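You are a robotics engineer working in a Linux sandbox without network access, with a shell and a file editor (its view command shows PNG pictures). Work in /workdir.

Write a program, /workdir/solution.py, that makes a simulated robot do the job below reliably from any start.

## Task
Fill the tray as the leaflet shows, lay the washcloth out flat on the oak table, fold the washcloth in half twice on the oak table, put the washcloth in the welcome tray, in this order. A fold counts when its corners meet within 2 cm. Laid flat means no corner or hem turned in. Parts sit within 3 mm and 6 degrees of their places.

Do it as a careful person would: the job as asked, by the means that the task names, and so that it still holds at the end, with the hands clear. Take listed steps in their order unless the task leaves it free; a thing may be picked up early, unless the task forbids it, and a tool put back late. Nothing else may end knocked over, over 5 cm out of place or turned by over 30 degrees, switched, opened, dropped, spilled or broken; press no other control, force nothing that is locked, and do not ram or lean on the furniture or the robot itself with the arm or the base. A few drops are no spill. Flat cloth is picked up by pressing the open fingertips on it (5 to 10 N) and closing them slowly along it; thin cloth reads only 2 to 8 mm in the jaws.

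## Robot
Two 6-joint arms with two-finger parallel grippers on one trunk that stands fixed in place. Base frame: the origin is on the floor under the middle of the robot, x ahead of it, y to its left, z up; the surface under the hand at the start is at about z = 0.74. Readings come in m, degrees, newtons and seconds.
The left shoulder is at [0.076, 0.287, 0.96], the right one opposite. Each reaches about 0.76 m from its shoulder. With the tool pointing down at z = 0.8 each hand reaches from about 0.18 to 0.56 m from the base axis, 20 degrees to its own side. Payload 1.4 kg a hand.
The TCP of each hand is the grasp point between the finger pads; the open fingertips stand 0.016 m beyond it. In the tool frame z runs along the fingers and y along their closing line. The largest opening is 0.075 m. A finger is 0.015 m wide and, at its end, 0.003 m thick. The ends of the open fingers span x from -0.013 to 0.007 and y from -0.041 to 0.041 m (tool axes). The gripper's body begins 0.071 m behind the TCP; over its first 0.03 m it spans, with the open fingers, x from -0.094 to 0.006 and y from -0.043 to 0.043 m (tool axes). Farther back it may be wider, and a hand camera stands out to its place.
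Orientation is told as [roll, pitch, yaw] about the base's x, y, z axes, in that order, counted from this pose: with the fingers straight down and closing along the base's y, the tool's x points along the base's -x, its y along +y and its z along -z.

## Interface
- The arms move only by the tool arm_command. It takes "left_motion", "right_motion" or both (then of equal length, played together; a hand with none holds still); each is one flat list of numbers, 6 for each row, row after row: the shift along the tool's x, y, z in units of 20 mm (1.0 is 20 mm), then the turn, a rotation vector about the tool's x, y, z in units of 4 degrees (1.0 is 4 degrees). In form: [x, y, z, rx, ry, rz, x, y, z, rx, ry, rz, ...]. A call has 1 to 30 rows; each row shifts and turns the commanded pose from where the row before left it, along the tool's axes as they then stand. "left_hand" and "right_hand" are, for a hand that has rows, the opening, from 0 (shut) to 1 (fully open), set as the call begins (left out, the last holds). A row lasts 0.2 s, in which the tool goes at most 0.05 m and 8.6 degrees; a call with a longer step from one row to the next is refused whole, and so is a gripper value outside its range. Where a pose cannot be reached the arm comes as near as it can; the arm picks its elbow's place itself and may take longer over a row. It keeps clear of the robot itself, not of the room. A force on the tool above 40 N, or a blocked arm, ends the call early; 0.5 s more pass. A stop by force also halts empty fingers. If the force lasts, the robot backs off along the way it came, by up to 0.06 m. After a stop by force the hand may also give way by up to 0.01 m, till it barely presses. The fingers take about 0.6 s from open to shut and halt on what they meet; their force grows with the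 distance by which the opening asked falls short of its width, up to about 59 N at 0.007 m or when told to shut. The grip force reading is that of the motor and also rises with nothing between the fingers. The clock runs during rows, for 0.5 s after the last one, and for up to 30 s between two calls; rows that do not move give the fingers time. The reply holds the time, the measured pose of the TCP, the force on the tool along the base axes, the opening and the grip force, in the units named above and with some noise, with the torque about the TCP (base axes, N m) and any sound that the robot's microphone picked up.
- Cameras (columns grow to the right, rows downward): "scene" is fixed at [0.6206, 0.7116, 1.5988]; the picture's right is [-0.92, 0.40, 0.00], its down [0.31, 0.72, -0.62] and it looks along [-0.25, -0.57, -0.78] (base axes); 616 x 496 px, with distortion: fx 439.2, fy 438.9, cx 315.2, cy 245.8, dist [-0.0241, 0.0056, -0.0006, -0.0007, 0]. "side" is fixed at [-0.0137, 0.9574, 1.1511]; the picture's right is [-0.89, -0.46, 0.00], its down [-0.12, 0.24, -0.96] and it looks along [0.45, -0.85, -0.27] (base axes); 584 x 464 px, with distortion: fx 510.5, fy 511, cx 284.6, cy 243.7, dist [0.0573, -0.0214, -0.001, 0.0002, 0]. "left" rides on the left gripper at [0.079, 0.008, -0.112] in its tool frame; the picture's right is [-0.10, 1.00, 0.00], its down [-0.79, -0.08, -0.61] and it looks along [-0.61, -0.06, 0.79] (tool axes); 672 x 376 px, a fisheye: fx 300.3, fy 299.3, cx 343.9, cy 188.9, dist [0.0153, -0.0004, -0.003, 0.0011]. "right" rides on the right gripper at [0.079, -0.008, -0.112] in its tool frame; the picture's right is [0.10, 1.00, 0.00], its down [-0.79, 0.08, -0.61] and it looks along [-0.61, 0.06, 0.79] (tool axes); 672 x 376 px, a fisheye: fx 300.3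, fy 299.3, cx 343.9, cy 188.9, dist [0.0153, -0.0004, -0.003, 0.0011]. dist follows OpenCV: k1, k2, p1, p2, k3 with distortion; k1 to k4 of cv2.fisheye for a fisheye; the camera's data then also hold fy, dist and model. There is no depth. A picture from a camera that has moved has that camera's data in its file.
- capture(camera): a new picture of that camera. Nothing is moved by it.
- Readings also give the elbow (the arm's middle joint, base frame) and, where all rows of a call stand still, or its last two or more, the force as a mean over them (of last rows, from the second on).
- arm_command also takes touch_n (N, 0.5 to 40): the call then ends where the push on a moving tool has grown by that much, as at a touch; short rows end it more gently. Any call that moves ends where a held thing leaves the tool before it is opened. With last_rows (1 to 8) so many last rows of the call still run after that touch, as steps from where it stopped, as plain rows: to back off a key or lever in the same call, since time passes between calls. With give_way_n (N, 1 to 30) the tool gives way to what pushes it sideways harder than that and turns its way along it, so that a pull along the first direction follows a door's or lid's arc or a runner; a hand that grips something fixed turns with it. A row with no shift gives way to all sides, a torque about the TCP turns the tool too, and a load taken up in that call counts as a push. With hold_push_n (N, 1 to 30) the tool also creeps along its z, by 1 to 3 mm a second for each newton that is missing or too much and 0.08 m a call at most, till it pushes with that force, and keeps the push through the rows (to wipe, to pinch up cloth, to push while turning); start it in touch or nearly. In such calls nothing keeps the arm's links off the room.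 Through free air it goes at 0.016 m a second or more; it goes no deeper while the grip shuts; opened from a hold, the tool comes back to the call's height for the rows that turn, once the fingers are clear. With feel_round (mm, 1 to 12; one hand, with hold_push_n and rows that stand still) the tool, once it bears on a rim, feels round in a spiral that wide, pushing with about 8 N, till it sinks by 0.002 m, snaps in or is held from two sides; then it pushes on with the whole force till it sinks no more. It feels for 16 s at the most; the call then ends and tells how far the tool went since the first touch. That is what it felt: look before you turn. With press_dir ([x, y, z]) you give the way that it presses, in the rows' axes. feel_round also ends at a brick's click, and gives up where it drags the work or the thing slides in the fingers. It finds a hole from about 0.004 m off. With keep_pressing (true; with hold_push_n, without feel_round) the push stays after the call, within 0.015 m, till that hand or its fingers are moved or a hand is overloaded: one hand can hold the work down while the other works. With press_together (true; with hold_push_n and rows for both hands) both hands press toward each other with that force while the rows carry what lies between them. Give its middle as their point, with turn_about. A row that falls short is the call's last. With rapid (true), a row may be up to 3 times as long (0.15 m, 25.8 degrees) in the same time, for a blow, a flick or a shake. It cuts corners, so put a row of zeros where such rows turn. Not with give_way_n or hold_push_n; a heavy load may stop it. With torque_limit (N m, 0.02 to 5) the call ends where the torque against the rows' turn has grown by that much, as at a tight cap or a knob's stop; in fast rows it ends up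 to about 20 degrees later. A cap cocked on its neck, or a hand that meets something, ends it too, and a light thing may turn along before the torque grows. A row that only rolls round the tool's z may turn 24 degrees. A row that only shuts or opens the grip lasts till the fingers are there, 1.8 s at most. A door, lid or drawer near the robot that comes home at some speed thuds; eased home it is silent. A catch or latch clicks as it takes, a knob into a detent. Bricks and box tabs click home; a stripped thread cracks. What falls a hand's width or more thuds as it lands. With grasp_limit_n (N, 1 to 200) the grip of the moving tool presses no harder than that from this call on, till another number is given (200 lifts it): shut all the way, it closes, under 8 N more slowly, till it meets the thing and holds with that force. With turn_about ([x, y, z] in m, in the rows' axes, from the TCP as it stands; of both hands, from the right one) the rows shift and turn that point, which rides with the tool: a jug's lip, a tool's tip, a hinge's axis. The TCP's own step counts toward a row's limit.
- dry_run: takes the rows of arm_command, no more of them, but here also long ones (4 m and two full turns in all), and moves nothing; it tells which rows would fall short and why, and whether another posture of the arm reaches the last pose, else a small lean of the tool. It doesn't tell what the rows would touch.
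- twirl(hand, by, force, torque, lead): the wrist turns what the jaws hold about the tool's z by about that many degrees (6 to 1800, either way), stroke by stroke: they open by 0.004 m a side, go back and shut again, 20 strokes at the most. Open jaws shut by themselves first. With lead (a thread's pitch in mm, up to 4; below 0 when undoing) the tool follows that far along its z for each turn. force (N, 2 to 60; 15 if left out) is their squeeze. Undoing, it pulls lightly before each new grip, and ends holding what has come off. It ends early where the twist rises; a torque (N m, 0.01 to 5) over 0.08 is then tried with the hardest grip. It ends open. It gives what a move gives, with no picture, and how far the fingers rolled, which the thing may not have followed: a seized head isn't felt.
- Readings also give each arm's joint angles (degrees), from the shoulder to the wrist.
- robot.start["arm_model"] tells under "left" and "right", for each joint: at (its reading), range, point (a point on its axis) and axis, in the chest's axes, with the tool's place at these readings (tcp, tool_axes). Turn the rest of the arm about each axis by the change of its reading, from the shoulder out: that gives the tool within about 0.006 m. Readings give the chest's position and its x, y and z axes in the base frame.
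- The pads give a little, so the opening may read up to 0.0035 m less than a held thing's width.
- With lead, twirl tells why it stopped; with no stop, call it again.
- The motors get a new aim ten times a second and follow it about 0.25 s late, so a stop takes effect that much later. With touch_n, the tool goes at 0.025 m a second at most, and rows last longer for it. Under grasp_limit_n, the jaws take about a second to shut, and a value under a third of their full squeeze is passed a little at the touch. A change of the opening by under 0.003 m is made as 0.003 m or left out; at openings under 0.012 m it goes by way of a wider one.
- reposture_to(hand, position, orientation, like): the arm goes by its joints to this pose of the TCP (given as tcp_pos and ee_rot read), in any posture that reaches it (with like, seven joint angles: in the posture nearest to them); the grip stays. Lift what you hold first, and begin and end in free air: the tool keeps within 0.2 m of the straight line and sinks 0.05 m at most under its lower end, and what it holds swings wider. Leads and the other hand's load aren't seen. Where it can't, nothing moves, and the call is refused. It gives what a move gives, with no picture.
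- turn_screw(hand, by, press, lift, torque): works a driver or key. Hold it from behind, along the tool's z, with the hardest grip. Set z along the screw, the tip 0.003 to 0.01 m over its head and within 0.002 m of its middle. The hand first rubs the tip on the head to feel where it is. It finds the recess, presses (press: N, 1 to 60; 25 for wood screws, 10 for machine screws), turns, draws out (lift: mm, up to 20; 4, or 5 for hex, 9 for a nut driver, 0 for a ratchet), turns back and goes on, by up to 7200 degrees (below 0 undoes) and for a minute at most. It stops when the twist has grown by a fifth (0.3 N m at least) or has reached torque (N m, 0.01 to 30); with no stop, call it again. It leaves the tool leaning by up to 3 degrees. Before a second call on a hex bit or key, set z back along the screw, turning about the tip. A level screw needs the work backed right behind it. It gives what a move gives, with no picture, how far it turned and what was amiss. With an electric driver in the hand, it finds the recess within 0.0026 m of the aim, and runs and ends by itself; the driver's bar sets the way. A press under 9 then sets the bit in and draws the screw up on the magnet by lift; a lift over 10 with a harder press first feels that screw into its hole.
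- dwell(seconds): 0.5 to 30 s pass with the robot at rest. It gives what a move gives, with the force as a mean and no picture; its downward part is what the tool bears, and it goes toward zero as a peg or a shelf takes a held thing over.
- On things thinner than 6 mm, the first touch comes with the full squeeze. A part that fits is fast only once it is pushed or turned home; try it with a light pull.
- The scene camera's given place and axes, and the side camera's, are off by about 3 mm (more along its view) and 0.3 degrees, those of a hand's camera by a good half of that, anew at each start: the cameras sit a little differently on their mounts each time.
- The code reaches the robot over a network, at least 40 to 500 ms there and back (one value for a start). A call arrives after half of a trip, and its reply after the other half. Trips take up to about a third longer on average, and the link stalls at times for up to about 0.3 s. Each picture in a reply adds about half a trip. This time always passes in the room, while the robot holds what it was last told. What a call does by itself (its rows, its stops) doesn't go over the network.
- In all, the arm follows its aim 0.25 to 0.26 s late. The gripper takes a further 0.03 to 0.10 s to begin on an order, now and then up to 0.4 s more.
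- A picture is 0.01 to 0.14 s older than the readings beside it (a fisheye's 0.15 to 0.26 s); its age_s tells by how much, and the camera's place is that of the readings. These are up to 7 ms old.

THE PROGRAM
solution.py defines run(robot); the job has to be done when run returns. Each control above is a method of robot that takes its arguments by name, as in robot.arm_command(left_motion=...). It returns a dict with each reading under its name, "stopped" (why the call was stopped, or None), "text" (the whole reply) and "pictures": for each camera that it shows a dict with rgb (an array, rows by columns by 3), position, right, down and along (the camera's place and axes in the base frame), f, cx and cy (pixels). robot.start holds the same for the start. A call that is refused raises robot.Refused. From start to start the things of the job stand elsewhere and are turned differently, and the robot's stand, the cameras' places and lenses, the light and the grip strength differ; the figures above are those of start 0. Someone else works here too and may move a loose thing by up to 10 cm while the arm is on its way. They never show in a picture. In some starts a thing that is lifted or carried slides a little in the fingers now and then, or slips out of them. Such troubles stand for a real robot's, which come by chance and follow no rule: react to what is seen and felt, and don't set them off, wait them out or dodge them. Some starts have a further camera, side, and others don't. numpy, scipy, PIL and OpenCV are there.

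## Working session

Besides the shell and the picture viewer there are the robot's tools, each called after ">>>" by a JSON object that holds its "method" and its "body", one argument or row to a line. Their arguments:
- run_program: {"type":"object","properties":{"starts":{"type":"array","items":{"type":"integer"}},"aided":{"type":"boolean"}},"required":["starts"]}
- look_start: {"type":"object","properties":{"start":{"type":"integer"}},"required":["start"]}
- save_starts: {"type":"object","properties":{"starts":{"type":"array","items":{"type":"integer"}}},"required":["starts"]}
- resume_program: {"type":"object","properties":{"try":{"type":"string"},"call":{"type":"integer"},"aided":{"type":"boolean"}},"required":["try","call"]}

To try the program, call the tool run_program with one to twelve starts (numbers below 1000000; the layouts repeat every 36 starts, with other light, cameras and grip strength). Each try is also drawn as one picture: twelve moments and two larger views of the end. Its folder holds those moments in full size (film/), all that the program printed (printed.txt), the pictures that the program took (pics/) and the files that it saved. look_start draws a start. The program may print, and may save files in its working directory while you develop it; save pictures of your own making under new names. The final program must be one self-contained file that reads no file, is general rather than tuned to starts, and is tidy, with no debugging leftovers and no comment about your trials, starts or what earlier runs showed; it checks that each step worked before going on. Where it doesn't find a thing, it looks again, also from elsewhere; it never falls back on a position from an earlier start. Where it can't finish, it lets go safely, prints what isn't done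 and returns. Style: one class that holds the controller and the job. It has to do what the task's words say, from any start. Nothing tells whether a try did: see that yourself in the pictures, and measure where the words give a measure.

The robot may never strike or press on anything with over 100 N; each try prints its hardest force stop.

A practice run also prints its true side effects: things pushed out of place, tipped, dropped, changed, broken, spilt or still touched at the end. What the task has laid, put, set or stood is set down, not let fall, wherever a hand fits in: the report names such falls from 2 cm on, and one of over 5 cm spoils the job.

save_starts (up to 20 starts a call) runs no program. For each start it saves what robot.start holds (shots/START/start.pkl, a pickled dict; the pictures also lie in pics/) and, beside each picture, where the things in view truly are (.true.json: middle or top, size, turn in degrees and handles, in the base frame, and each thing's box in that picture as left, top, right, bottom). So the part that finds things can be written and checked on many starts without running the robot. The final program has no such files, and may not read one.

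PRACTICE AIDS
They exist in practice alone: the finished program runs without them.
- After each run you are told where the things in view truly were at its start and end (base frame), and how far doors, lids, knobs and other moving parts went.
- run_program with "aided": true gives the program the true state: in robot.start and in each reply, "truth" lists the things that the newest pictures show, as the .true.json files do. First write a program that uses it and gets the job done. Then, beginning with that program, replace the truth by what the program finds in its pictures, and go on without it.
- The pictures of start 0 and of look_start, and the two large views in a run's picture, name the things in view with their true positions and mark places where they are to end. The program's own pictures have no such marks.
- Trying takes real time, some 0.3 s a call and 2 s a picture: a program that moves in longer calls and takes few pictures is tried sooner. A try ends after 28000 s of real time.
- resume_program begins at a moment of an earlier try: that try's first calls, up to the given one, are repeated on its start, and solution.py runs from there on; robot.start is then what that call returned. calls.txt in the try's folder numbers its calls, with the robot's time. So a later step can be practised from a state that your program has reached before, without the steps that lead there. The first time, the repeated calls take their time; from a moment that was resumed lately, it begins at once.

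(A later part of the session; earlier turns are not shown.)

```bash
cd /workdir/dev; sed -n 330,552p src/g_parts.py; sed -n 625,632p src/g_parts.py; cat src/i_job.py
```

```text
    def carry(self, hand, place, tool, watch=True):
        """Bring the held part over a pose of the tool, and see that it is still in the jaws."""
        self.travel(hand, self.joints_for(hand, *self.clear_pose(hand, place, tool, below=self.hang())), step=0.03, below=self.hang())
        view = self.look(hand)
        if watch:
            self.check_load(view)
        return view

    def release(self, opening=0.0):
        """Open the jaws, at first barely so that they flick nothing, and take the hand away from what it held."""
        hand, name, width = self.load["hand"], self.load["name"], self.width(self.load["hand"])
        place, tool = self.pose(hand)
        self.note(name, *self.load_pose(place, tool))
        self.load = None
        self.busy.discard(hand)
        self.steer(hand, [(place + 0.3 * (self.goal(hand)[0] - place), tool)])
        for gap in (width + RELEASE, max(opening, width + 2 * RELEASE + 0.001)):
            self.hold_still([hand], 2, gap)
        self.steer(hand, [(self.goal(hand)[0] + 0.045 * self.retreat(tool), tool)], 0.012)
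        view = self.look(hand)
        self.rise(hand)
        return view

    def rise(self, hand):
        """Take an empty hand above the clutter."""
        if self.room(hand, self.joints(hand), skip=["arm"]) < 0.005:
            place, tool = self.goal(hand)
            self.steer(hand, [self.clear_pose(hand, place - 0.03 * UP, tool)])

    def withdraw(self, hands=HANDS):
        """Take empty hands above the clutter, by way of a step aside if they are in each other's way."""
        for hand in hands:
            for _ in range(3):
                try:
                    self.rise(hand)
                    break
                except RuntimeError:
                    place, tool = self.goal(hand)
                    place = place + [0.015 * np.sign(0.4 - place[0]), -0.03 * self.arm[hand]["side"], 0.015]
                    self.move(hand, place, self.eased(hand, place, tool))

    def set_down(self, plan, watch=True):
        """Stand or lay the held part on a level face."""
        hand, name = plan["hand"], plan["name"]
        self.carry(hand, *self.tool_for(plan["place"], plan["axes"], plan["then"]), watch)
        place, tool = self.tool_for(plan["place"], plan["axes"], plan["then"])
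        self.steer(hand, [(place + 0.03 * UP, tool), (place + 0.015 * UP, tool), (place + 0.006 * UP, tool)], 0.025)
        self.sink(hand, self.pose(hand)[0][2] - place[2] + 0.002)
        view = self.release()
        self.note(name, spot(self.things[name]["place"], plan["place"][2]), plan["axes"])
        self.track(view, name)

    def mouth(self, view, name):
        """Where a picture shows the opening of a part's seat; None if it does not."""
        point = self.tray_points(spot(PARTS[name]["seat"], PARTS[name]["rim"]))
        if name == "flower":
            _, shift, depth = self.mark(view, "vase", *self.seat("vase"), 2.5 / size(point - view["place"]))
            return self.on_level(view, self.project(view, point) + shift, point[2]) if depth > MARKED else None
        fit = self.fit_to_tray(view, 1)
        return None if fit is None else self.on_level(view, self.project(fit, point), point[2])

    def line_up(self, helped):
        """Measure the held part against the opening under it, if helped also from the side; returns that opening."""
        hand, name = self.load["hand"], self.load["name"]
        view = self.look(hand)
        self.check_load(view)
        self.track_tray(view, spot(PARTS[name]["seat"], TRAY_TOP))
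        mouth = self.mouth(view, name)
        if mouth is None:
            raise RuntimeError(f"the place of the {name} is not to be seen")
        side = helped and self.observe([OTHER[hand]], self.patch(mouth, 0.04, mouth[2] + 0.005), 0.2, 52, [view], 1.2)
        seen = self.mouth(side, name) if side else None
        if seen is not None:
            self.check_load(self.look(hand), dict(side, place=side["place"] + mouth - seen))
        return mouth

    def home_in(self, hand, place, tool, point):
        """Come down to a pose, always from the same side so that the joints' friction repeats, until a point of the tool is there."""
        aside = 0.005 * toward(heading(place - self.arm[hand]["base"]) - 90 * self.arm[hand]["side"])
        aim = place - 0.001 * UP
        for _ in range(5):
            self.steer(hand, [(aim + 0.012 * UP + aside, tool), (aim + 0.005 * UP, tool), (aim, tool)], 0.02)
            there, axes = self.pose(hand)
            miss = place + tool @ point - there - axes @ point
            self.say("   miss", miss * 1000)
            if size(miss[:2]) < 0.0008 and abs(miss[2]) < 0.003:
                return
            aim = aim + miss

    def sink(self, hand, depth):
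        place, tool = self.goal(hand)
        self.steer(hand, [(place - depth * UP, tool)], 0.005)

    def press_in(self, hand, level):
        """Let the tool creep down until its load bears; if that is above a level, feel round for the opening.

        Ending on a touch brings the command back to where the tool is.
        """
        down = (-UP @ self.aim[hand][1]).tolist()
        stopped = self.hold_still([hand], 12, hold_push_n=4, press_dir=down)
        self.say("   crept", (self.pose(hand)[0][2] - level) * 1000, stopped, self.true_offset(self.load["name"]))
        if self.pose(hand)[0][2] > level:
            stopped = self.hold_still([hand], 2, hold_push_n=8, feel_round=6, press_dir=down)
            self.say("   felt", (self.pose(hand)[0][2] - level) * 1000, stopped is not None, self.true_offset(self.load["name"]))
        if not stopped:
            self.move(hand, self.goal(hand)[0] - 0.025 * UP, step=0.001, touch_n=0.5)

    def insert(self, plan):
        """Lower the held part into its seat and let go; a part that stays on the rim is lifted and tried nearer and farther."""
        hand, name = plan["hand"], plan["name"]
        seat = np.array(PARTS[name]["seat"])
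        rim, flip = spot(seat, PARTS[name]["rim"]), (plan["place"][2] - TABLE - seat[2]) * UP
        spin = turn([0, 0, -self.tray[2]]) @ plan["axes"]

        def tool_at(point):
            return self.tool_for(point + flip, turn([0, 0, self.tray[2]]) @ spin, plan["then"])

        for _ in range(3):
            known = self.tray
            if not self.track_tray(self.carry(hand, *tool_at(self.tray_points(seat))), rim, 2):
                self.refind_tray()
            if size(self.tray[:2] - known[:2]) < 0.012:
                break
        mouth = self.tray_points(rim)
        for attempt, farther in enumerate((0, 0.0015, 0.005, -0.003, 0.008, 0.011)):
            self.steer(hand, [tool_at(mouth + 0.015 * UP)], 0.02)
            mouth = self.line_up(attempt > 0 or name == "flower")
            place, tool = tool_at(mouth + 0.004 * UP)
            place -= (farther + GLOSS * (name == "vase")) * unit(spot(tool[:, 0], 0))
            self.home_in(hand, place, tool, self.load["place"])
            depth = min(rim[2] - seat[2], 0.016, (place + TIP * tool[:, 2] - mouth)[2] - 0.008)
            if name == "vase" or attempt and "flask" in name:
                self.press_in(hand, place[2] - 0.004 - depth / 2)
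            else:
                self.sink(hand, self.pose(hand)[0][2] - place[2] + 0.017)
            found, axes, match = self.fit_load([self.look(hand)])
            miss = found - flip - mouth
            self.say("insert", name, attempt, "at", miss * 1000, np.degrees(np.arccos(abs(axes[2, 2]))), match)
            if miss[2] < -0.42 * depth and size(miss[:2]) < 0.007 + abs(farther) and abs(axes[2, 2]) > 0.98:
                break
            self.sink(hand, -0.025)
            self.check_load(self.look(hand))
        else:
            raise RuntimeError(f"the {name} does not go into its place")
        bottom = tool_at(self.tray_points(seat))[0][2]
        for _ in range(1 + (name == "flower")):
            if self.pose(hand)[0][2] > bottom + 0.0015:
                self.sink(hand, self.pose(hand)[0][2] - bottom + 0.001)
        self.say("left", self.pose(hand)[0][2] - bottom)
        return self.release(plan["opening"] - 0.004 if name == "flower" else 0)

    def inspect_seat(self, name, view=None):
        """Look for a part in or on its seat, upright or cocked, from two sides unless a given picture shows it home."""
        place, axes = self.seat(name)
        if view is not None:
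            self.note(name, *self.fit_part([view], name, place, axes, self.resting(name, axes, 0.001, 0.003), (14, 8, 4, 2.5, 2))[:2])
            if name != "flower" and self.sits(name) and self.shows([view], name, **self.things[name]):
                return True
            self.note(name, place, axes)
        views = []
        for slant, distance in ((55, 0.2), (25, 0.2), (45, 0.24), (35, 0.27), (30, 0.3)):
            view = len(views) < 2 and self.observe(HANDS, self.patch(place, 0.05, TABLE + 0.05), distance, slant, views, 1.0)
            view = view and self.fit_to_tray(view, 2)
            views += [view] * bool(view)
        mouth = spot(place, TABLE + PARTS[name]["rim"])
        starts = [(place, axes), (mouth, axes)] + [
            (place if name == "flower" else mouth - 0.004 * UP, turn(lean * toward(way)) @ axes)
            for lean in ((0.1,) if name == "flower" else (0.25, 0.5)) for way in range(0, 360, 45)]
        trials = [self.fit_part(views, name, *start, self.resting(name, axes, 0.002, 0.004), (14, 8, 4, 2.5, 2)) for start in starts]
        found = max(trials, key=lambda trial: trial[2] + 0.05 * (trial is trials[0]))
        self.say("inspect", name, found[2], (found[0] - place) * 1000, np.degrees(np.arccos(found[1][2, 2])))
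        self.things.pop(name, None)
        if self.shows(views, name, *found[:2]):
            self.note(name, *found[:2])
        return name in self.things

    def shows(self, views, name, place, axes, **_):
        """Whether pictures bear out a pose of a part."""
        depths = [self.mark(view, name, place, axes, 3)[2] for view in views if PARTS[name]["mark"]]
        if name == "vase" and max(depths, default=0) < MARKED:
            return False
        if name == "flower" and len(views) > 1 and min(depths) > 0.6 * MARKED:
            return True
        return self.fit_part(views, name, place, axes, self.resting(name, axes) / 10, (2,))[2] > FAIR

    def sits(self, name, tries=0):
        """Whether a part was last seen upright in its seat; the more tries it has taken, the more lean will do."""
        place, axes = self.seat(name)
        thing = self.things[name]
        off = self.middle(name) - place - axes @ PARTS[name]["balls"][:, :3].mean(0)
        return size(off[:2]) < 0.004 and abs(off[2]) < 0.005 and abs(thing["axes"][2, 2]) > np.cos(np.radians(min(3.6 + 0.3 * tries, 5.5)))

    def recover(self):
        """After a mishap: put back whatever is still held, and take the hands clear of the table."""
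        if self.load:
            hand, origin = self.load["hand"], self.load["origin"]
            self.clues = [self.pose(hand)[0], origin["place"]]
            if self.width(hand) > max(self.load["width"] / 2, 0.001):
                try:
                    self.sink(hand, -np.clip(TABLE + CLUTTER + self.hang() - self.goal(hand)[0][2], 0, None))
                    self.set_down(origin, watch=False)
                except RuntimeError:
                    if self.load:
                        place, axes = self.load_pose(*self.goal(hand))
                        height = (place + PARTS[self.load["name"]]["mesh"] @ axes.T)[..., 2].min() - self.floor(place)
                        self.move(hand, self.goal(hand)[0] - max(height - 0.002, 0.001) * UP, step=0.008)
                        self.release()
        self.load = None
        self.busy.clear()
        self.withdraw()

    def choose(self, name, earlier=()):
        """The next plan for a part: to its seat if that is easy once the earlier parts are seated, else to the bay."""
        things = dict(self.things)
        for other in earlier:
            self.note(other, *self.seat(other))
        direct = self.plan_to_seat(name)
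        self.things = things
        if direct is not None and direct["cost"] < (5 if self.floor(self.middle(name)) > TABLE else 2.5):
            return direct
        return self.plan_to_bay(name) or direct

    def fill_tray(self):
        """Seat all parts in the leaflet's order, having first fetched those that would be hard to take later."""
        self.survey()
        for k in range(len(ORDER) - 1, 0, -1):
            self.fill(ORDER[k], ORDER[:k])
        for name in ORDER:
            self.fill(name)
        self.check_tray()

    # ------------------------------------------------------------------ the job

    def see_block(self):
        """The flower block as it now stands; None if it is nowhere to be seen."""
        if "block" in self.things:
            view = self.observe(HANDS, self.patch(self.middle("block"), 0.05), 0.25, 20)
            if view and self.track(view, "block"):
                return self.things["block"]
        with contextlib.suppress(RuntimeError):
            self.search("block")
        return self.things.get("block")

    def move_block(self, places, axes):
        """See to it that the flower block stands on one of these spots, turned as given."""
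        for _ in range(self.patience // 2):
            block = self.see_block()
            if block is None:
                break
            turned = min((block["axes"] @ turn(k * np.pi / 2 * UP) for k in range(4)), key=lambda option: size(twist(option @ axes.T)))
            self.note("block", block["place"], turned)
            self.say("block", (block["place"] - places[size(places - block["place"]).argmin()]) * 1000, np.degrees(twist(turned @ axes.T)[2]))
            if size(places - block["place"]).min() < 0.025 and size(twist(turned @ axes.T)) < np.radians(15):
                return
            plan = self.plan("block", [(place, axes, 0) for place in places])
            if plan is None:
                break
            with self.attempt(self.recover):
                if self.take(plan):
                    self.set_down(plan)
        raise RuntimeError("the flower block is not where it should be")

    def clear_site(self):
        """Note where the flower block stands, and set it aside if the cloth needs its place."""
        self.block = self.see_block()
        if self.block:
            x, y, _ = self.block["place"] - self.site
            if x < CLOTH / 2 + 0.033 and abs(y) < CLOTH / 2 + 0.06:
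                self.move_block(self.tray_points([[0.21, 0.04, 0], [0.21, -0.04, 0], [0.1, -0.165, 0], [0, -0.165, 0]]), self.block["axes"])

    def tidy_up(self):
        """Put the flower block back, see that the tray is still filled, and take the hands away."""
        if self.block:
            self.move_block(self.block["place"][None], self.block["axes"])
        self.check_tray()
        for hand in HANDS:
            self.park(hand)

    def work(self):
        """Do the steps in their order; after one that fails, let go and tell what is left."""
        steps = [("filling the tray", self.fill_tray), ("making room for the washcloth", self.clear_site),
                 ("flattening and folding the washcloth", self.fold_twice), ("putting it in the tray", self.stow), ("tidying up", self.tidy_up)]
        for k, (_, step) in enumerate(steps):
            try:
                step()
            except RuntimeError as trouble:
                with contextlib.suppress(RuntimeError):
                    self.recover() if self.load or k < 2 else self.abandon_cloth()
                print(f"Stopped, as {trouble}. Not done:", ", ".join(name for name, _ in steps[k:]))
                return
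        print("The tray is filled and holds the folded washcloth.")


def run(robot):
    Housekeeper(robot).work()
```

>>> {"method": "run_program", "body": {
  "starts": [28,5,27,21,10,20],
  "aided": true
}}

```text
start 28: the program ran to its end; ended at 596 s after 316 calls; force stops 0; side effects: none; picture: runs/046_start28/film.png
truly, at the start (base frame, m): monoi flask middle [0.355, -0.467, 0.779], turned -126.0 degrees; lotion flask middle [0.473, -0.441, 0.779], turned 93.0 degrees; bath salts flask middle [0.548, -0.459, 0.779], turned 92.0 degrees; guest soap middle [0.705, -0.415, 0.752], turned -77.0 degrees; bud vase middle [0.598, -0.061, 0.764], turned 26.0 degrees; tiare flower middle [0.692, -0.011, 0.751], turned -49.0 degrees; washcloth middle [0.417, -0.03, 0.76], its own corners [[0.384, 0.06, 0.743], [0.455, -0.017, 0.744], [0.53, -0.137, 0.76], [0.304, -0.04, 0.743]], 35% lying open; oak table top [0.625, 0.275, 0.74], turned -90.0 degrees; welcome tray top [0.433, -0.275, 0.746], turned -90.0 degrees; welcome tray middle [0.48, -0.275, 0.751], turned -90.0 degrees
truly, at the end (base frame, m): monoi flask middle [0.603, -0.206, 0.785], turned -90.0 degrees; lotion flask middle [0.603, -0.253, 0.785], turned 104.0 degrees; bath salts flask middle [0.601, -0.298, 0.785], turned 101.0 degrees; guest soap middle [0.705, -0.415, 0.752], turned -77.0 degrees; bud vase middle [0.601, -0.346, 0.77], turned -5.0 degrees; tiare flower middle [0.697, -0.044, 0.751], turned -168.0 degrees; washcloth middle [0.417, -0.03, 0.76], its own corners [[0.384, 0.06, 0.743], [0.455, -0.017, 0.744], [0.53, -0.137, 0.76], [0.304, -0.04, 0.743]], 35% lying open; oak table top [0.625, 0.275, 0.74], turned -90.0 degrees; welcome tray top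 [0.433, -0.275, 0.746], turned -90.0 degrees; flower block middle [0.598, -0.049, 0.754], turned -76.0 degrees; leaflet middle [0.853, -0.206, 0.873], turned -90.0 degrees; welcome tray middle [0.48, -0.275, 0.751], turned -90.0 degrees
parts [ 1 -1  0  0] [ 1 -1  0  0] [-1  1  0  0] [-1 -1  0  0] [ 95 301 -40  75] [ 150 -140  -12    0] t 596
Traceback (most recent call last):
  File "solution.py", line 2611, in run
  File "solution.py", line 2626, in experiment
  File "solution.py", line 1774, in fill_tray
  File "solution.py", line 1755, in fill
RuntimeError: the flower is not in its place
cpu 62 MB 260 t 595.9 calls 316

start 5: the program ran to its end; ended at 736 s after 491 calls; force stops 0; side effects: none; picture: runs/046_start5/film.png
truly, at the start (base frame, m): monoi flask middle [0.403, -0.437, 0.779], turned 129.0 degrees; lotion flask middle [0.49, -0.491, 0.779], turned 2.0 degrees; bath salts flask middle [0.331, -0.432, 0.779], turned -39.0 degrees; guest soap middle [0.68, -0.304, 0.752], turned 71.0 degrees; bud vase middle [0.564, -0.43, 0.764], turned -63.0 degrees; tiare flower middle [0.55, 0.136, 0.751], turned 125.0 degrees; washcloth middle [0.429, 0.045, 0.757], its own corners [[0.389, 0.137, 0.743], [0.462, 0.064, 0.743], [0.546, -0.052, 0.784], [0.302, 0.02, 0.743]], 38% lying open; oak table top [0.625, 0.275, 0.74], turned -90.0 degrees; welcome tray top [0.433, -0.275, 0.746], turned -90.0 degrees; welcome tray middle [0.48, -0.275, 0.751], turned -90.0 degrees
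truly, at the end (base frame, m): monoi flask middle [0.602, -0.204, 0.785], turned 160.0 degrees; lotion flask middle [0.603, -0.251, 0.785], turned 23.0 degrees; bath salts flask middle [0.603, -0.298, 0.785], turned -22.0 degrees; guest soap middle [0.555, -0.274, 0.764], turned 90.0 degrees; bud vase middle [0.604, -0.344, 0.77], turned 10.0 degrees; tiare flower middle [0.604, -0.346, 0.791], turned 155.0 degrees; washcloth middle [0.429, 0.045, 0.757], its own corners [[0.389, 0.137, 0.743], [0.462, 0.064, 0.743], [0.546, -0.052, 0.784], [0.302, 0.02, 0.743]], 38% lying open; oak table top [0.625, 0.275, 0.74], turned -90.0 degrees; welcome tray top [0.434, -0.276, 0.746], turned -90.0 degrees; welcome tray middle [0.481, -0.276, 0.751], turned -90.0 degrees; leaflet middle [0.832, -0.182, 0.873], turned -89.0 degrees; flower block middle [0.675, -0.045, 0.754], turned -90.0 degrees; orange t-shirt middle [0.512, 0.499, 0.766], its own corners (two of the hem, then the upper outer ends) [[0.53, 0.491, 0.741], [0.496, 0.549, 0.741], [0.474, 0.586, 0.745], [0.579, 0.426, 0.741]], the middle of its top edge [0.512, 0.614, 0.741], 24% lying open
parts [-1  2  0  0] [0 2 0 0] [0 2 0 0] [1 2 0 0] [1 0 0 0] [-1  2  0  0] t 735
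cpu 58 MB 312 t 735.1 calls 491

start 27: the program ran to its end; ended at 530 s after 329 calls; force stops 0; side effects: none; picture: runs/046_start27/film.png
truly, at the start (base frame, m): monoi flask middle [0.564, -0.318, 0.779], turned 62.0 degrees; lotion flask middle [0.286, -0.324, 0.779], turned 4.0 degrees; bath salts flask middle [0.392, -0.368, 0.779], turned -96.0 degrees; guest soap middle [0.467, -0.356, 0.752], turned -170.0 degrees; bud vase middle [0.562, 0.083, 0.764], turned -44.0 degrees; tiare flower middle [0.365, -0.03, 0.751], turned -130.0 degrees; washcloth middle [0.421, 0.16, 0.76], its own corners [[0.437, 0.254, 0.743], [0.453, 0.15, 0.743], [0.467, 0.105, 0.774], [0.312, 0.205, 0.743]], 30% lying open; oak table top [0.575, 0.375, 0.74], turned -90.0 degrees; welcome tray top [0.383, -0.175, 0.746], turned -90.0 degrees; welcome tray middle [0.43, -0.175, 0.751], turned -90.0 degrees; flower block middle [0.625, 0.055, 0.754], turned -90.0 degrees
truly, at the end (base frame, m): monoi flask middle [0.551, -0.114, 0.785], turned 85.0 degrees; lotion flask middle [0.554, -0.162, 0.785], turned 63.0 degrees; bath salts flask middle [0.556, -0.207, 0.785], turned -80.0 degrees; guest soap middle [0.508, -0.186, 0.764], turned -88.0 degrees; bud vase middle [0.558, -0.254, 0.77], turned -64.0 degrees; tiare flower middle [0.559, -0.254, 0.791], turned -128.0 degrees; washcloth middle [0.421, 0.16, 0.76], its own corners [[0.437, 0.254, 0.743], [0.453, 0.15, 0.743], [0.467, 0.105, 0.774], [0.312, 0.205, 0.743]], 30% lying open; oak table top [0.575, 0.375, 0.74], turned -90.0 degrees; welcome tray top [0.387, -0.192, 0.746], turned -87.0 degrees; welcome tray middle [0.434, -0.19, 0.751], turned -87.0 degrees; leaflet middle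 [0.79, -0.074, 0.873], turned -94.0 degrees; orange t-shirt middle [0.462, 0.599, 0.766], its own corners (two of the hem, then the upper outer ends) [[0.48, 0.591, 0.741], [0.446, 0.649, 0.741], [0.424, 0.686, 0.745], [0.529, 0.526, 0.741]], the middle of its top edge [0.462, 0.714, 0.741], 24% lying open; flower block middle [0.625, 0.055, 0.754], turned -90.0 degrees
parts [-1  0  0  0] [-1 -1  0  0] [-1  0  0  0] [-2  0  0  0] [-1  0  0  0] [0 0 0 0] t 529
cpu 31 MB 257 t 528.8 calls 329

start 21: the program ran to its end; ended at 670 s after 407 calls; force stops 0; side effects: none; picture: runs/046_start21/film.png
truly, at the start (base frame, m): monoi flask middle [0.354, -0.338, 0.779], turned 60.0 degrees; lotion flask middle [0.236, -0.332, 0.779], turned 129.0 degrees; bath salts flask middle [0.299, -0.319, 0.779], turned -20.0 degrees; guest soap middle [0.505, -0.346, 0.752], turned 2.0 degrees; bud vase middle [0.59, -0.09, 0.764], turned -80.0 degrees; tiare flower middle [0.507, 0.144, 0.751], turned 0.0 degrees; washcloth middle [0.374, 0.174, 0.761], its own corners [[0.387, 0.26, 0.743], [0.393, 0.159, 0.742], [0.442, 0.064, 0.744], [0.297, 0.241, 0.756]], 25% lying open; oak table top [0.525, 0.375, 0.74], turned -90.0 degrees; welcome tray top [0.333, -0.175, 0.746], turned -90.0 degrees; flower block middle [0.468, 0.135, 0.754], turned -72.0 degrees; welcome tray middle [0.38, -0.175, 0.751], turned -90.0 degrees
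truly, at the end (base frame, m): monoi flask middle [0.508, -0.107, 0.785], turned 95.0 degrees; lotion flask middle [0.508, -0.152, 0.785], turned -160.0 degrees; bath salts flask middle [0.509, -0.201, 0.785], turned -8.0 degrees; guest soap middle [0.505, -0.346, 0.752], turned 2.0 degrees; bud vase middle [0.509, -0.246, 0.77], turned -40.0 degrees; tiare flower middle [0.213, -0.37, 0.773], turned 22.0 degrees; washcloth middle [0.374, 0.174, 0.761], its own corners [[0.387, 0.26, 0.743], [0.393, 0.159, 0.742], [0.442, 0.064, 0.744], [0.297, 0.241, 0.756]], 25% lying open; oak table top [0.525, 0.375, 0.74], turned -90.0 degrees; welcome tray top [0.339, -0.179, 0.746], turned -89.0 degrees; orange t-shirt middle [0.412, 0.599, 0.766], its own corners (two of the hem, then the upper outer ends) [[0.43, 0.591, 0.741], [0.396, 0.65, 0.741], [0.374, 0.686, 0.745], [0.479, 0.526, 0.741]], the middle of its top edge [0.412, 0.714, 0.741], 24% lying open; welcome tray middle [0.386, -0.178, 0.751], turned -89.0 degrees
parts [ 1 -1  0  0] [0 1 0 0] [ 1 -1  0  0] [0 0 0 0] [-298 -119  -18  180] [  41 -170  -12    0] t 658
Traceback (most recent call last):
  File "solution.py", line 2611, in run
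  File "solution.py", line 2626, in experiment
  File "solution.py", line 1774, in fill_tray
  File "solution.py", line 1755, in fill
RuntimeError: the flower is not in its place
cpu 95 MB 1417 t 657.7 calls 407

start 10: the program ran to its end; ended at 326 s after 224 calls; force stops 0; side effects: none; picture: runs/046_start10/film.png
truly, at the start (base frame, m): monoi flask middle [0.596, -0.223, 0.779], turned -72.0 degrees; lotion flask middle [0.248, -0.447, 0.779], turned 32.0 degrees; bath salts flask middle [0.323, -0.42, 0.779], turned -36.0 degrees; guest soap middle [0.487, -0.435, 0.752], turned -148.0 degrees; bud vase middle [0.497, 0.078, 0.764], turned 65.0 degrees; tiare flower middle [0.575, -0.072, 0.751], turned -88.0 degrees; washcloth middle [0.326, -0.012, 0.757], its own corners [[0.288, 0.078, 0.743], [0.358, 0.004, 0.743], [0.441, -0.105, 0.784], [0.2, -0.035, 0.743]], 36% lying open; oak table top [0.525, 0.275, 0.74], turned -90.0 degrees; welcome tray top [0.333, -0.275, 0.746], turned -90.0 degrees; welcome tray middle [0.38, -0.275, 0.751], turned -90.0 degrees; flower block middle [0.551, -0.034, 0.754], turned -126.0 degrees
truly, at the end (base frame, m): monoi flask middle [0.501, -0.206, 0.785], turned -70.0 degrees; lotion flask middle [0.501, -0.253, 0.785], turned 106.0 degrees; bath salts flask middle [0.502, -0.3, 0.785], turned -12.0 degrees; guest soap middle [0.455, -0.275, 0.764], turned -90.0 degrees; bud vase middle [0.502, -0.345, 0.77], turned 22.0 degrees; tiare flower middle [0.5, -0.346, 0.791], turned 125.0 degrees; washcloth middle [0.326, -0.012, 0.757], its own corners [[0.288, 0.078, 0.743], [0.358, 0.004, 0.743], [0.441, -0.105, 0.784], [0.2, -0.035, 0.743]], 36% lying open; oak table top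 [0.525, 0.275, 0.74], turned -90.0 degrees; welcome tray top [0.333, -0.275, 0.746], turned -90.0 degrees; welcome tray middle [0.38, -0.275, 0.751], turned -90.0 degrees; orange t-shirt middle [0.412, 0.499, 0.766], its own corners (two of the hem, then the upper outer ends) [[0.43, 0.491, 0.741], [0.396, 0.55, 0.741], [0.374, 0.586, 0.745], [0.479, 0.426, 0.741]], the middle of its top edge [0.412, 0.614, 0.741], 24% lying open; leaflet middle [0.755, -0.234, 0.873], turned -91.0 degrees; flower block middle [0.551, -0.034, 0.754], turned -126.0 degrees
parts [-1 -1  0  0] [-1 -1  0  0] [ 0 -1  0  0] [0 0 0 0] [-2 -1  0  0] [0 0 0 0] t 325
cpu 27 MB 258 t 324.8 calls 224

start 20: the program ran to its end; ended at 932 s after 528 calls; force stops 0; side effects: none; picture: runs/046_start20/film.png
truly, at the start (base frame, m): monoi flask middle [0.649, -0.085, 0.779], turned -15.0 degrees; lotion flask middle [0.516, -0.359, 0.779], turned 84.0 degrees; bath salts flask middle [0.437, -0.316, 0.779], turned -97.0 degrees; guest soap middle [0.645, -0.246, 0.752], turned -82.0 degrees; bud vase middle [0.541, 0.041, 0.764], turned -83.0 degrees; tiare flower middle [0.525, 0.219, 0.751], turned 71.0 degrees; washcloth middle [0.393, 0.118, 0.757], its own corners [[0.361, 0.209, 0.743], [0.427, 0.134, 0.743], [0.521, 0.044, 0.743], [0.263, 0.079, 0.743]], 38% lying open; oak table top [0.575, 0.375, 0.74], turned -90.0 degrees; welcome tray top [0.383, -0.175, 0.746], turned -90.0 degrees; welcome tray middle [0.43, -0.175, 0.751], turned -90.0 degrees; flower block middle [0.625, 0.055, 0.754], turned -90.0 degrees
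truly, at the end (base frame, m): monoi flask middle [0.554, -0.106, 0.785], turned -12.0 degrees; lotion flask middle [0.553, -0.153, 0.785], turned 89.0 degrees; bath salts flask middle [0.551, -0.199, 0.785], turned -103.0 degrees; guest soap middle [0.645, -0.246, 0.752], turned -82.0 degrees; bud vase middle [0.55, -0.246, 0.77], turned -131.0 degrees; tiare flower middle [0.566, -0.314, 0.773], turned 160.0 degrees; washcloth middle [0.393, 0.118, 0.757], its own corners [[0.361, 0.209, 0.743], [0.427, 0.134, 0.743], [0.52, 0.044, 0.743], [0.263, 0.079, 0.743]], 38% lying open; oak table top [0.575, 0.375, 0.74], turned -90.0 degrees; welcome tray top [0.383, -0.169, 0.746], turned -92.0 degrees; welcome tray middle [0.43, -0.171, 0.751], turned -92.0 degrees; leaflet middle [0.794, -0.128, 0.873], turned -89.0 degrees; orange t-shirt middle [0.462, 0.599, 0.766], its own corners (two of the hem, then the upper outer ends) [[0.48, 0.591, 0.741], [0.446, 0.649, 0.741], [0.424, 0.686, 0.745], [0.529, 0.526, 0.741]], the middle of its top edge [0.462, 0.714, 0.741], 24% lying open; flower block middle [0.625, 0.055, 0.754], turned -90.0 degrees
parts [ 0 -1  0  0] [ 0 -1  0  0] [0 0 0 0] [ 1 -1  0  0] [ 19 -68 -18 180] [143 -67 -12   0] t 931
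Traceback (most recent call last):
  File "solution.py", line 2611, in run
  File "solution.py", line 2626, in experiment
  File "solution.py", line 1774, in fill_tray
  File "solution.py", line 1755, in fill
RuntimeError: the flower is not in its place
cpu 115 MB 1427 t 930.9 calls 528
```

```bash
cd /workdir; for s in 28 21 20; do echo == $s; grep -v "miss\|crept\|left " runs/046_start$s/notes.txt | cut -c1-170 | tail -n +1 | grep -i -n "flower\|TROUBLE\|rake" | head -50; done
```

```text
== 28
1:[37 t=72] search flower
38:[167 t=268] uncover flower 0.1796
39:[167 t=268] search flower
40:[172 t=280] plan flower False right 6.138 pitch 7.872 yaw 113.1
41:[174 t=287]   track flower True [-3.4 -2.5  0. ] err [ 1.7 -0.5  1.4]
42:[176 t=289]   track flower True [ 0. -2.  0.] err [ 1.5 -2.4  1.4]
43:[194 t=322] uncover flower 0.171
44:[194 t=322] search flower
45:[199 t=336] plan flower False right 7.155 pitch 7.842 yaw 118.7
46:[201 t=343]   track flower True [-4.  -2.5  0. ] err [-0.9 -1.9  3.7]
47:[203 t=345]   track flower True [ 1.6 -2.3  0. ] err [ 0.4 -4.   3.7]
48:[220 t=379] uncover flower 0.1701
49:[220 t=379] search flower
50:[225 t=396] plan flower False right 7.27 pitch 7.865 yaw 111.7
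51:[228 t=408]   track flower True [-1.9  4.   0. ] err [ 1.5  1.2 -0.1]
52:[230 t=409]   track flower True [5.6 0.8 0. ] err [ 6.5  2.1 -0.1]
53:[245 t=434] uncover flower 0.1764
54:[245 t=434] search flower
55:[250 t=447] plan flower False right 7.501 pitch -43.08 yaw 30.4
56:[252 t=453]   track flower True [ 9.1 -1.8  0. ] err [ 9.5 -0.5 -2. ]
57:[254 t=454]   track flower False [0. 0. 0.] err [ 9.5 -0.5 -2. ]
58:[259 t=461] uncover flower 0.1387
59:[259 t=461] search flower
60:[265 t=483] plan flower False right 6.61 pitch 7.871 yaw 111.7
61:[267 t=490]   track flower True [3.3 9.  0. ] err [ 3.7 10.7 -0.2]
62:[269 t=492]   track flower True [0.9 0.1 0. ] err [ 4.4 10.9 -0.2]
63:[284 t=524] uncover flower 0.1673
64:[284 t=524] search flower
65:[289 t=537] plan flower False right 6.509 pitch 7.844 yaw 111.7
66:[292 t=550]   track flower True [-0.4  0.7  0. ] err [ 2.3 -1.2  0.5]
67:[294 t=552]   track flower True [ 0.7 -1.   0. ] err [ 2.6 -2.   0.5]
68:[307 t=570] uncover flower 0.1554
69:[307 t=570] search flower
== 21
1:[40 t=88]   track flower True [0.2 2.6 0. ] err [-3.7  3.5 -0.2]
2:[42 t=90]   track flower True [0.5 1.  0. ] err [-3.1  4.5 -0.2]
3:[50 t=101] TROUBLE the flower has slipped
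4:[61 t=115]   track flower True [-0.2  0.7  0. ] err [-3.1  3.9 -0.2]
5:[61 t=115] search flower
6:[67 t=130]   track flower True [-1.9 -0.6  0. ] err [-8.3 15.4  0. ]
7:[69 t=132]   track flower True [-0.4  2.   0. ] err [-8.4 17.6  0. ]
9:[85 t=152]   track flower True [ 0.8 -4.3  0. ] err [-2.2 13.4 -6.9]
86:[328 t=491] plan flower True right 1.358 pitch -40.01 yaw 49.87
87:[330 t=496]   track flower True [  3.3 -11.7   0. ] err [-1.5  1.1 -6.9]
88:[332 t=497]   track flower True [ 0.2 -2.1  0. ] err [-0.5 -0.7 -6.9]
89:[342 t=510] search flower
90:[346 t=516] rake flower right 0.248 [ 0.2931 -0.2955  0.7689] [-0.0443 -0.0542  0.    ]
91:[349 t=537] search flower
92:[353 t=545] plan flower True right 1.285 pitch -15.03 yaw 50.32
93:[355 t=550]   track flower False [0. 0. 0.] err [ 4.1 -6.3  1.5]
94:[355 t=550] search flower
95:[359 t=559] plan flower True right 1.409 pitch -24.98 yaw 43.97
96:[361 t=563]   track flower True [ 1.1 -0.1  0. ] err [ 6.7 -5.4 -0.5]
97:[363 t=564]   track flower True [1.3 1.4 0. ] err [ 8.  -4.  -0.5]
98:[364 t=565] TROUBLE the right arm was stopped: row 4 (row 4: the arm would meet the robot's body; short by 0.004 m and 0.0 degrees)
99:[365 t=566] search flower
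100:[373 t=582] search flower
101:[378 t=606] plan flower True right 1.924 pitch -14.96 yaw 46.57
102:[381 t=616]   track flower True [1.3 0.6 0. ] err [ 7.5 -5.5 -0.8]
103:[383 t=617]   track flower True [-0.1  0.7  0. ] err [ 7.5 -4.8 -0.8]
104:[384 t=618] TROUBLE the right arm was stopped: row 4 (row 4: the arm would meet the robot's body; short by 0.01 m and 0.0 degrees)
105:[385 t=619] search flower
106:[389 t=626] plan flower True right 2.419 pitch -34.92 yaw 46.35
107:[391 t=634]   track flower True [0.4 2.  0. ] err [ 5.9 -4.6 -1.1]
108:[393 t=635]   track flower True [ 0.7 -3.8  0. ] err [ 6.6 -8.4 -1.1]
109:[402 t=648] search flower
== 20
1:[40 t=98]   track flower True [ 1.1 -0.6  0. ] err [ 0.6 -0.6 -0. ]
2:[42 t=100]   track flower True [-0.3 -0.   0. ] err [ 0.2 -0.9 -0. ]
4:[58 t=126]   track flower True [-1.   1.1  0. ] err [ 0.6 -2.4  0.1]
36:[169 t=283] plan flower True right 1.23 pitch -40.01 yaw 49.55
37:[171 t=287]   track flower True [-0.2  2.1  0. ] err [-1.1 -0.3  0.1]
38:[173 t=289]   track flower True [0.8 0.  0. ] err [-0.2 -0.2  0.1]
43:[190 t=317] insert flower 0 at [  0.5817   1.7784 -10.4472] 0.9688 0.992
45:[201 t=337] inspect flower 0.9085 [ 1.3742  0.6208 -0.2455] 5.425
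46:[201 t=337] plan flower True right 0.8472 pitch -20.31 yaw 48.86
47:[203 t=342]   track flower True [-0.7 -1.3  0. ] err [-0.9 -1.   0.1]
48:[205 t=343]   track flower True [0.2 0.2 0. ] err [-0.7 -0.8  0.1]
53:[225 t=370] insert flower 0 at [ 1.0256  2.7201 -0.8967] 1.064 0.9456
59:[239 t=387] insert flower 1 at [  2.2453   1.2084 -10.1458] 0.805 0.9528
61:[246 t=396] inspect flower 0 [0. 0. 0.] 0
62:[246 t=396] search flower
63:[246 t=396] inspect flower 0 [0. 0. 0.] 0
64:[292 t=546] inspect flower 0.9134 [ 1.1299 -0.7038 -0.2656] 4.28
65:[292 t=546] plan flower True right 0.8843 pitch -16.71 yaw 49.09
66:[294 t=550]   track flower True [ 0.3 -1.3  0. ] err [-0.4 -1.1 -0.9]
67:[296 t=552]   track flower True [-0.4 -0.5  0. ] err [-0.9 -1.6 -0.9]
72:[316 t=579] insert flower 0 at [  1.181   -0.4232 -10.9229] 0.8516 0.9088
74:[327 t=600] inspect flower 0.9426 [ 1.7581  0.4297 -0.1028] 4.863
75:[327 t=600] plan flower True right 0.8224 pitch -20.49 yaw 49.09
76:[329 t=606]   track flower True [-1.2 -2.1  0. ] err [-1.2 -1.7 -0.7]
77:[331 t=607]   track flower True [ 0.5 -1.   0. ] err [-0.7 -2.7 -0.7]
82:[351 t=635] insert flower 0 at [  1.5133  -0.2221 -11.0846] 0.8957 0.9199
84:[363 t=657] inspect flower 0.9541 [1.0286 0.0152 0.1002] 5.3
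85:[363 t=657] plan flower True right 0.9249 pitch -17.16 yaw 48.49
86:[365 t=659]   track flower True [-0.  -1.4  0. ] err [-0.6 -0.8  0.5]
87:[367 t=661]   track flower True [ 0.  -0.2  0. ] err [-0.6 -1.   0.5]
92:[387 t=688] insert flower 0 at [ -1.6952  -0.3214 -13.1658] 0.2532 0.9465
95:[399 t=710] inspect flower 0.9653 [1.7034 1.1796 0.3065] 6.64
96:[399 t=710] plan flower True right 0.8932 pitch -19.21 yaw 48.68
97:[401 t=716]   track flower True [-0.2 -1.5  0. ] err [-0.9 -1.2  0.6]
98:[403 t=718]   track flower True [ 0.3 -1.1  0. ] err [-0.7 -2.2  0.6]
103:[423 t=745] insert flower 0 at [ 6.571   3.4495 -0.5404] 1.378 0.9423
109:[437 t=762] insert flower 1 at [ 2.3836  0.9951 -5.7605] 0.9987 0.9764
115:[451 t=778] insert flower 2 at [ 7.8847 10.0294 -1.5155] 1.119 0.9873
121:[462 t=791] insert flower 3 at [ 5.3182 -1.0276 -0.7688] 1.699 0.9749
127:[476 t=809] insert flower 4 at [ 9.302   7.869  -1.0208] 1.351 0.99
133:[490 t=824] insert flower 5 at [ 9.8808 10.5508 -0.3729] 0.9855 0.9238
136:[492 t=827] TROUBLE the flower does not go into its place
138:[504 t=844] search flower
139:[509 t=855] inspect flower 0 [ 0.2653 -0.0254  1.107 ] 0.9978
140:[513 t=863] rake flower right 0.5744 [ 0.5939 -0.187   0.7632] [-0.0145 -0.0685  0.    ]
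141:[516 t=885] search flower
142:[520 t=892] inspect flower 0 [-0.3755 -0.4343 -0.024 ] 0.1872
143:[524 t=907] rake flower right 0.5475 [ 0.6036 -0.2569  0.7623] [-0.0462 -0.0526  0.    ]
```

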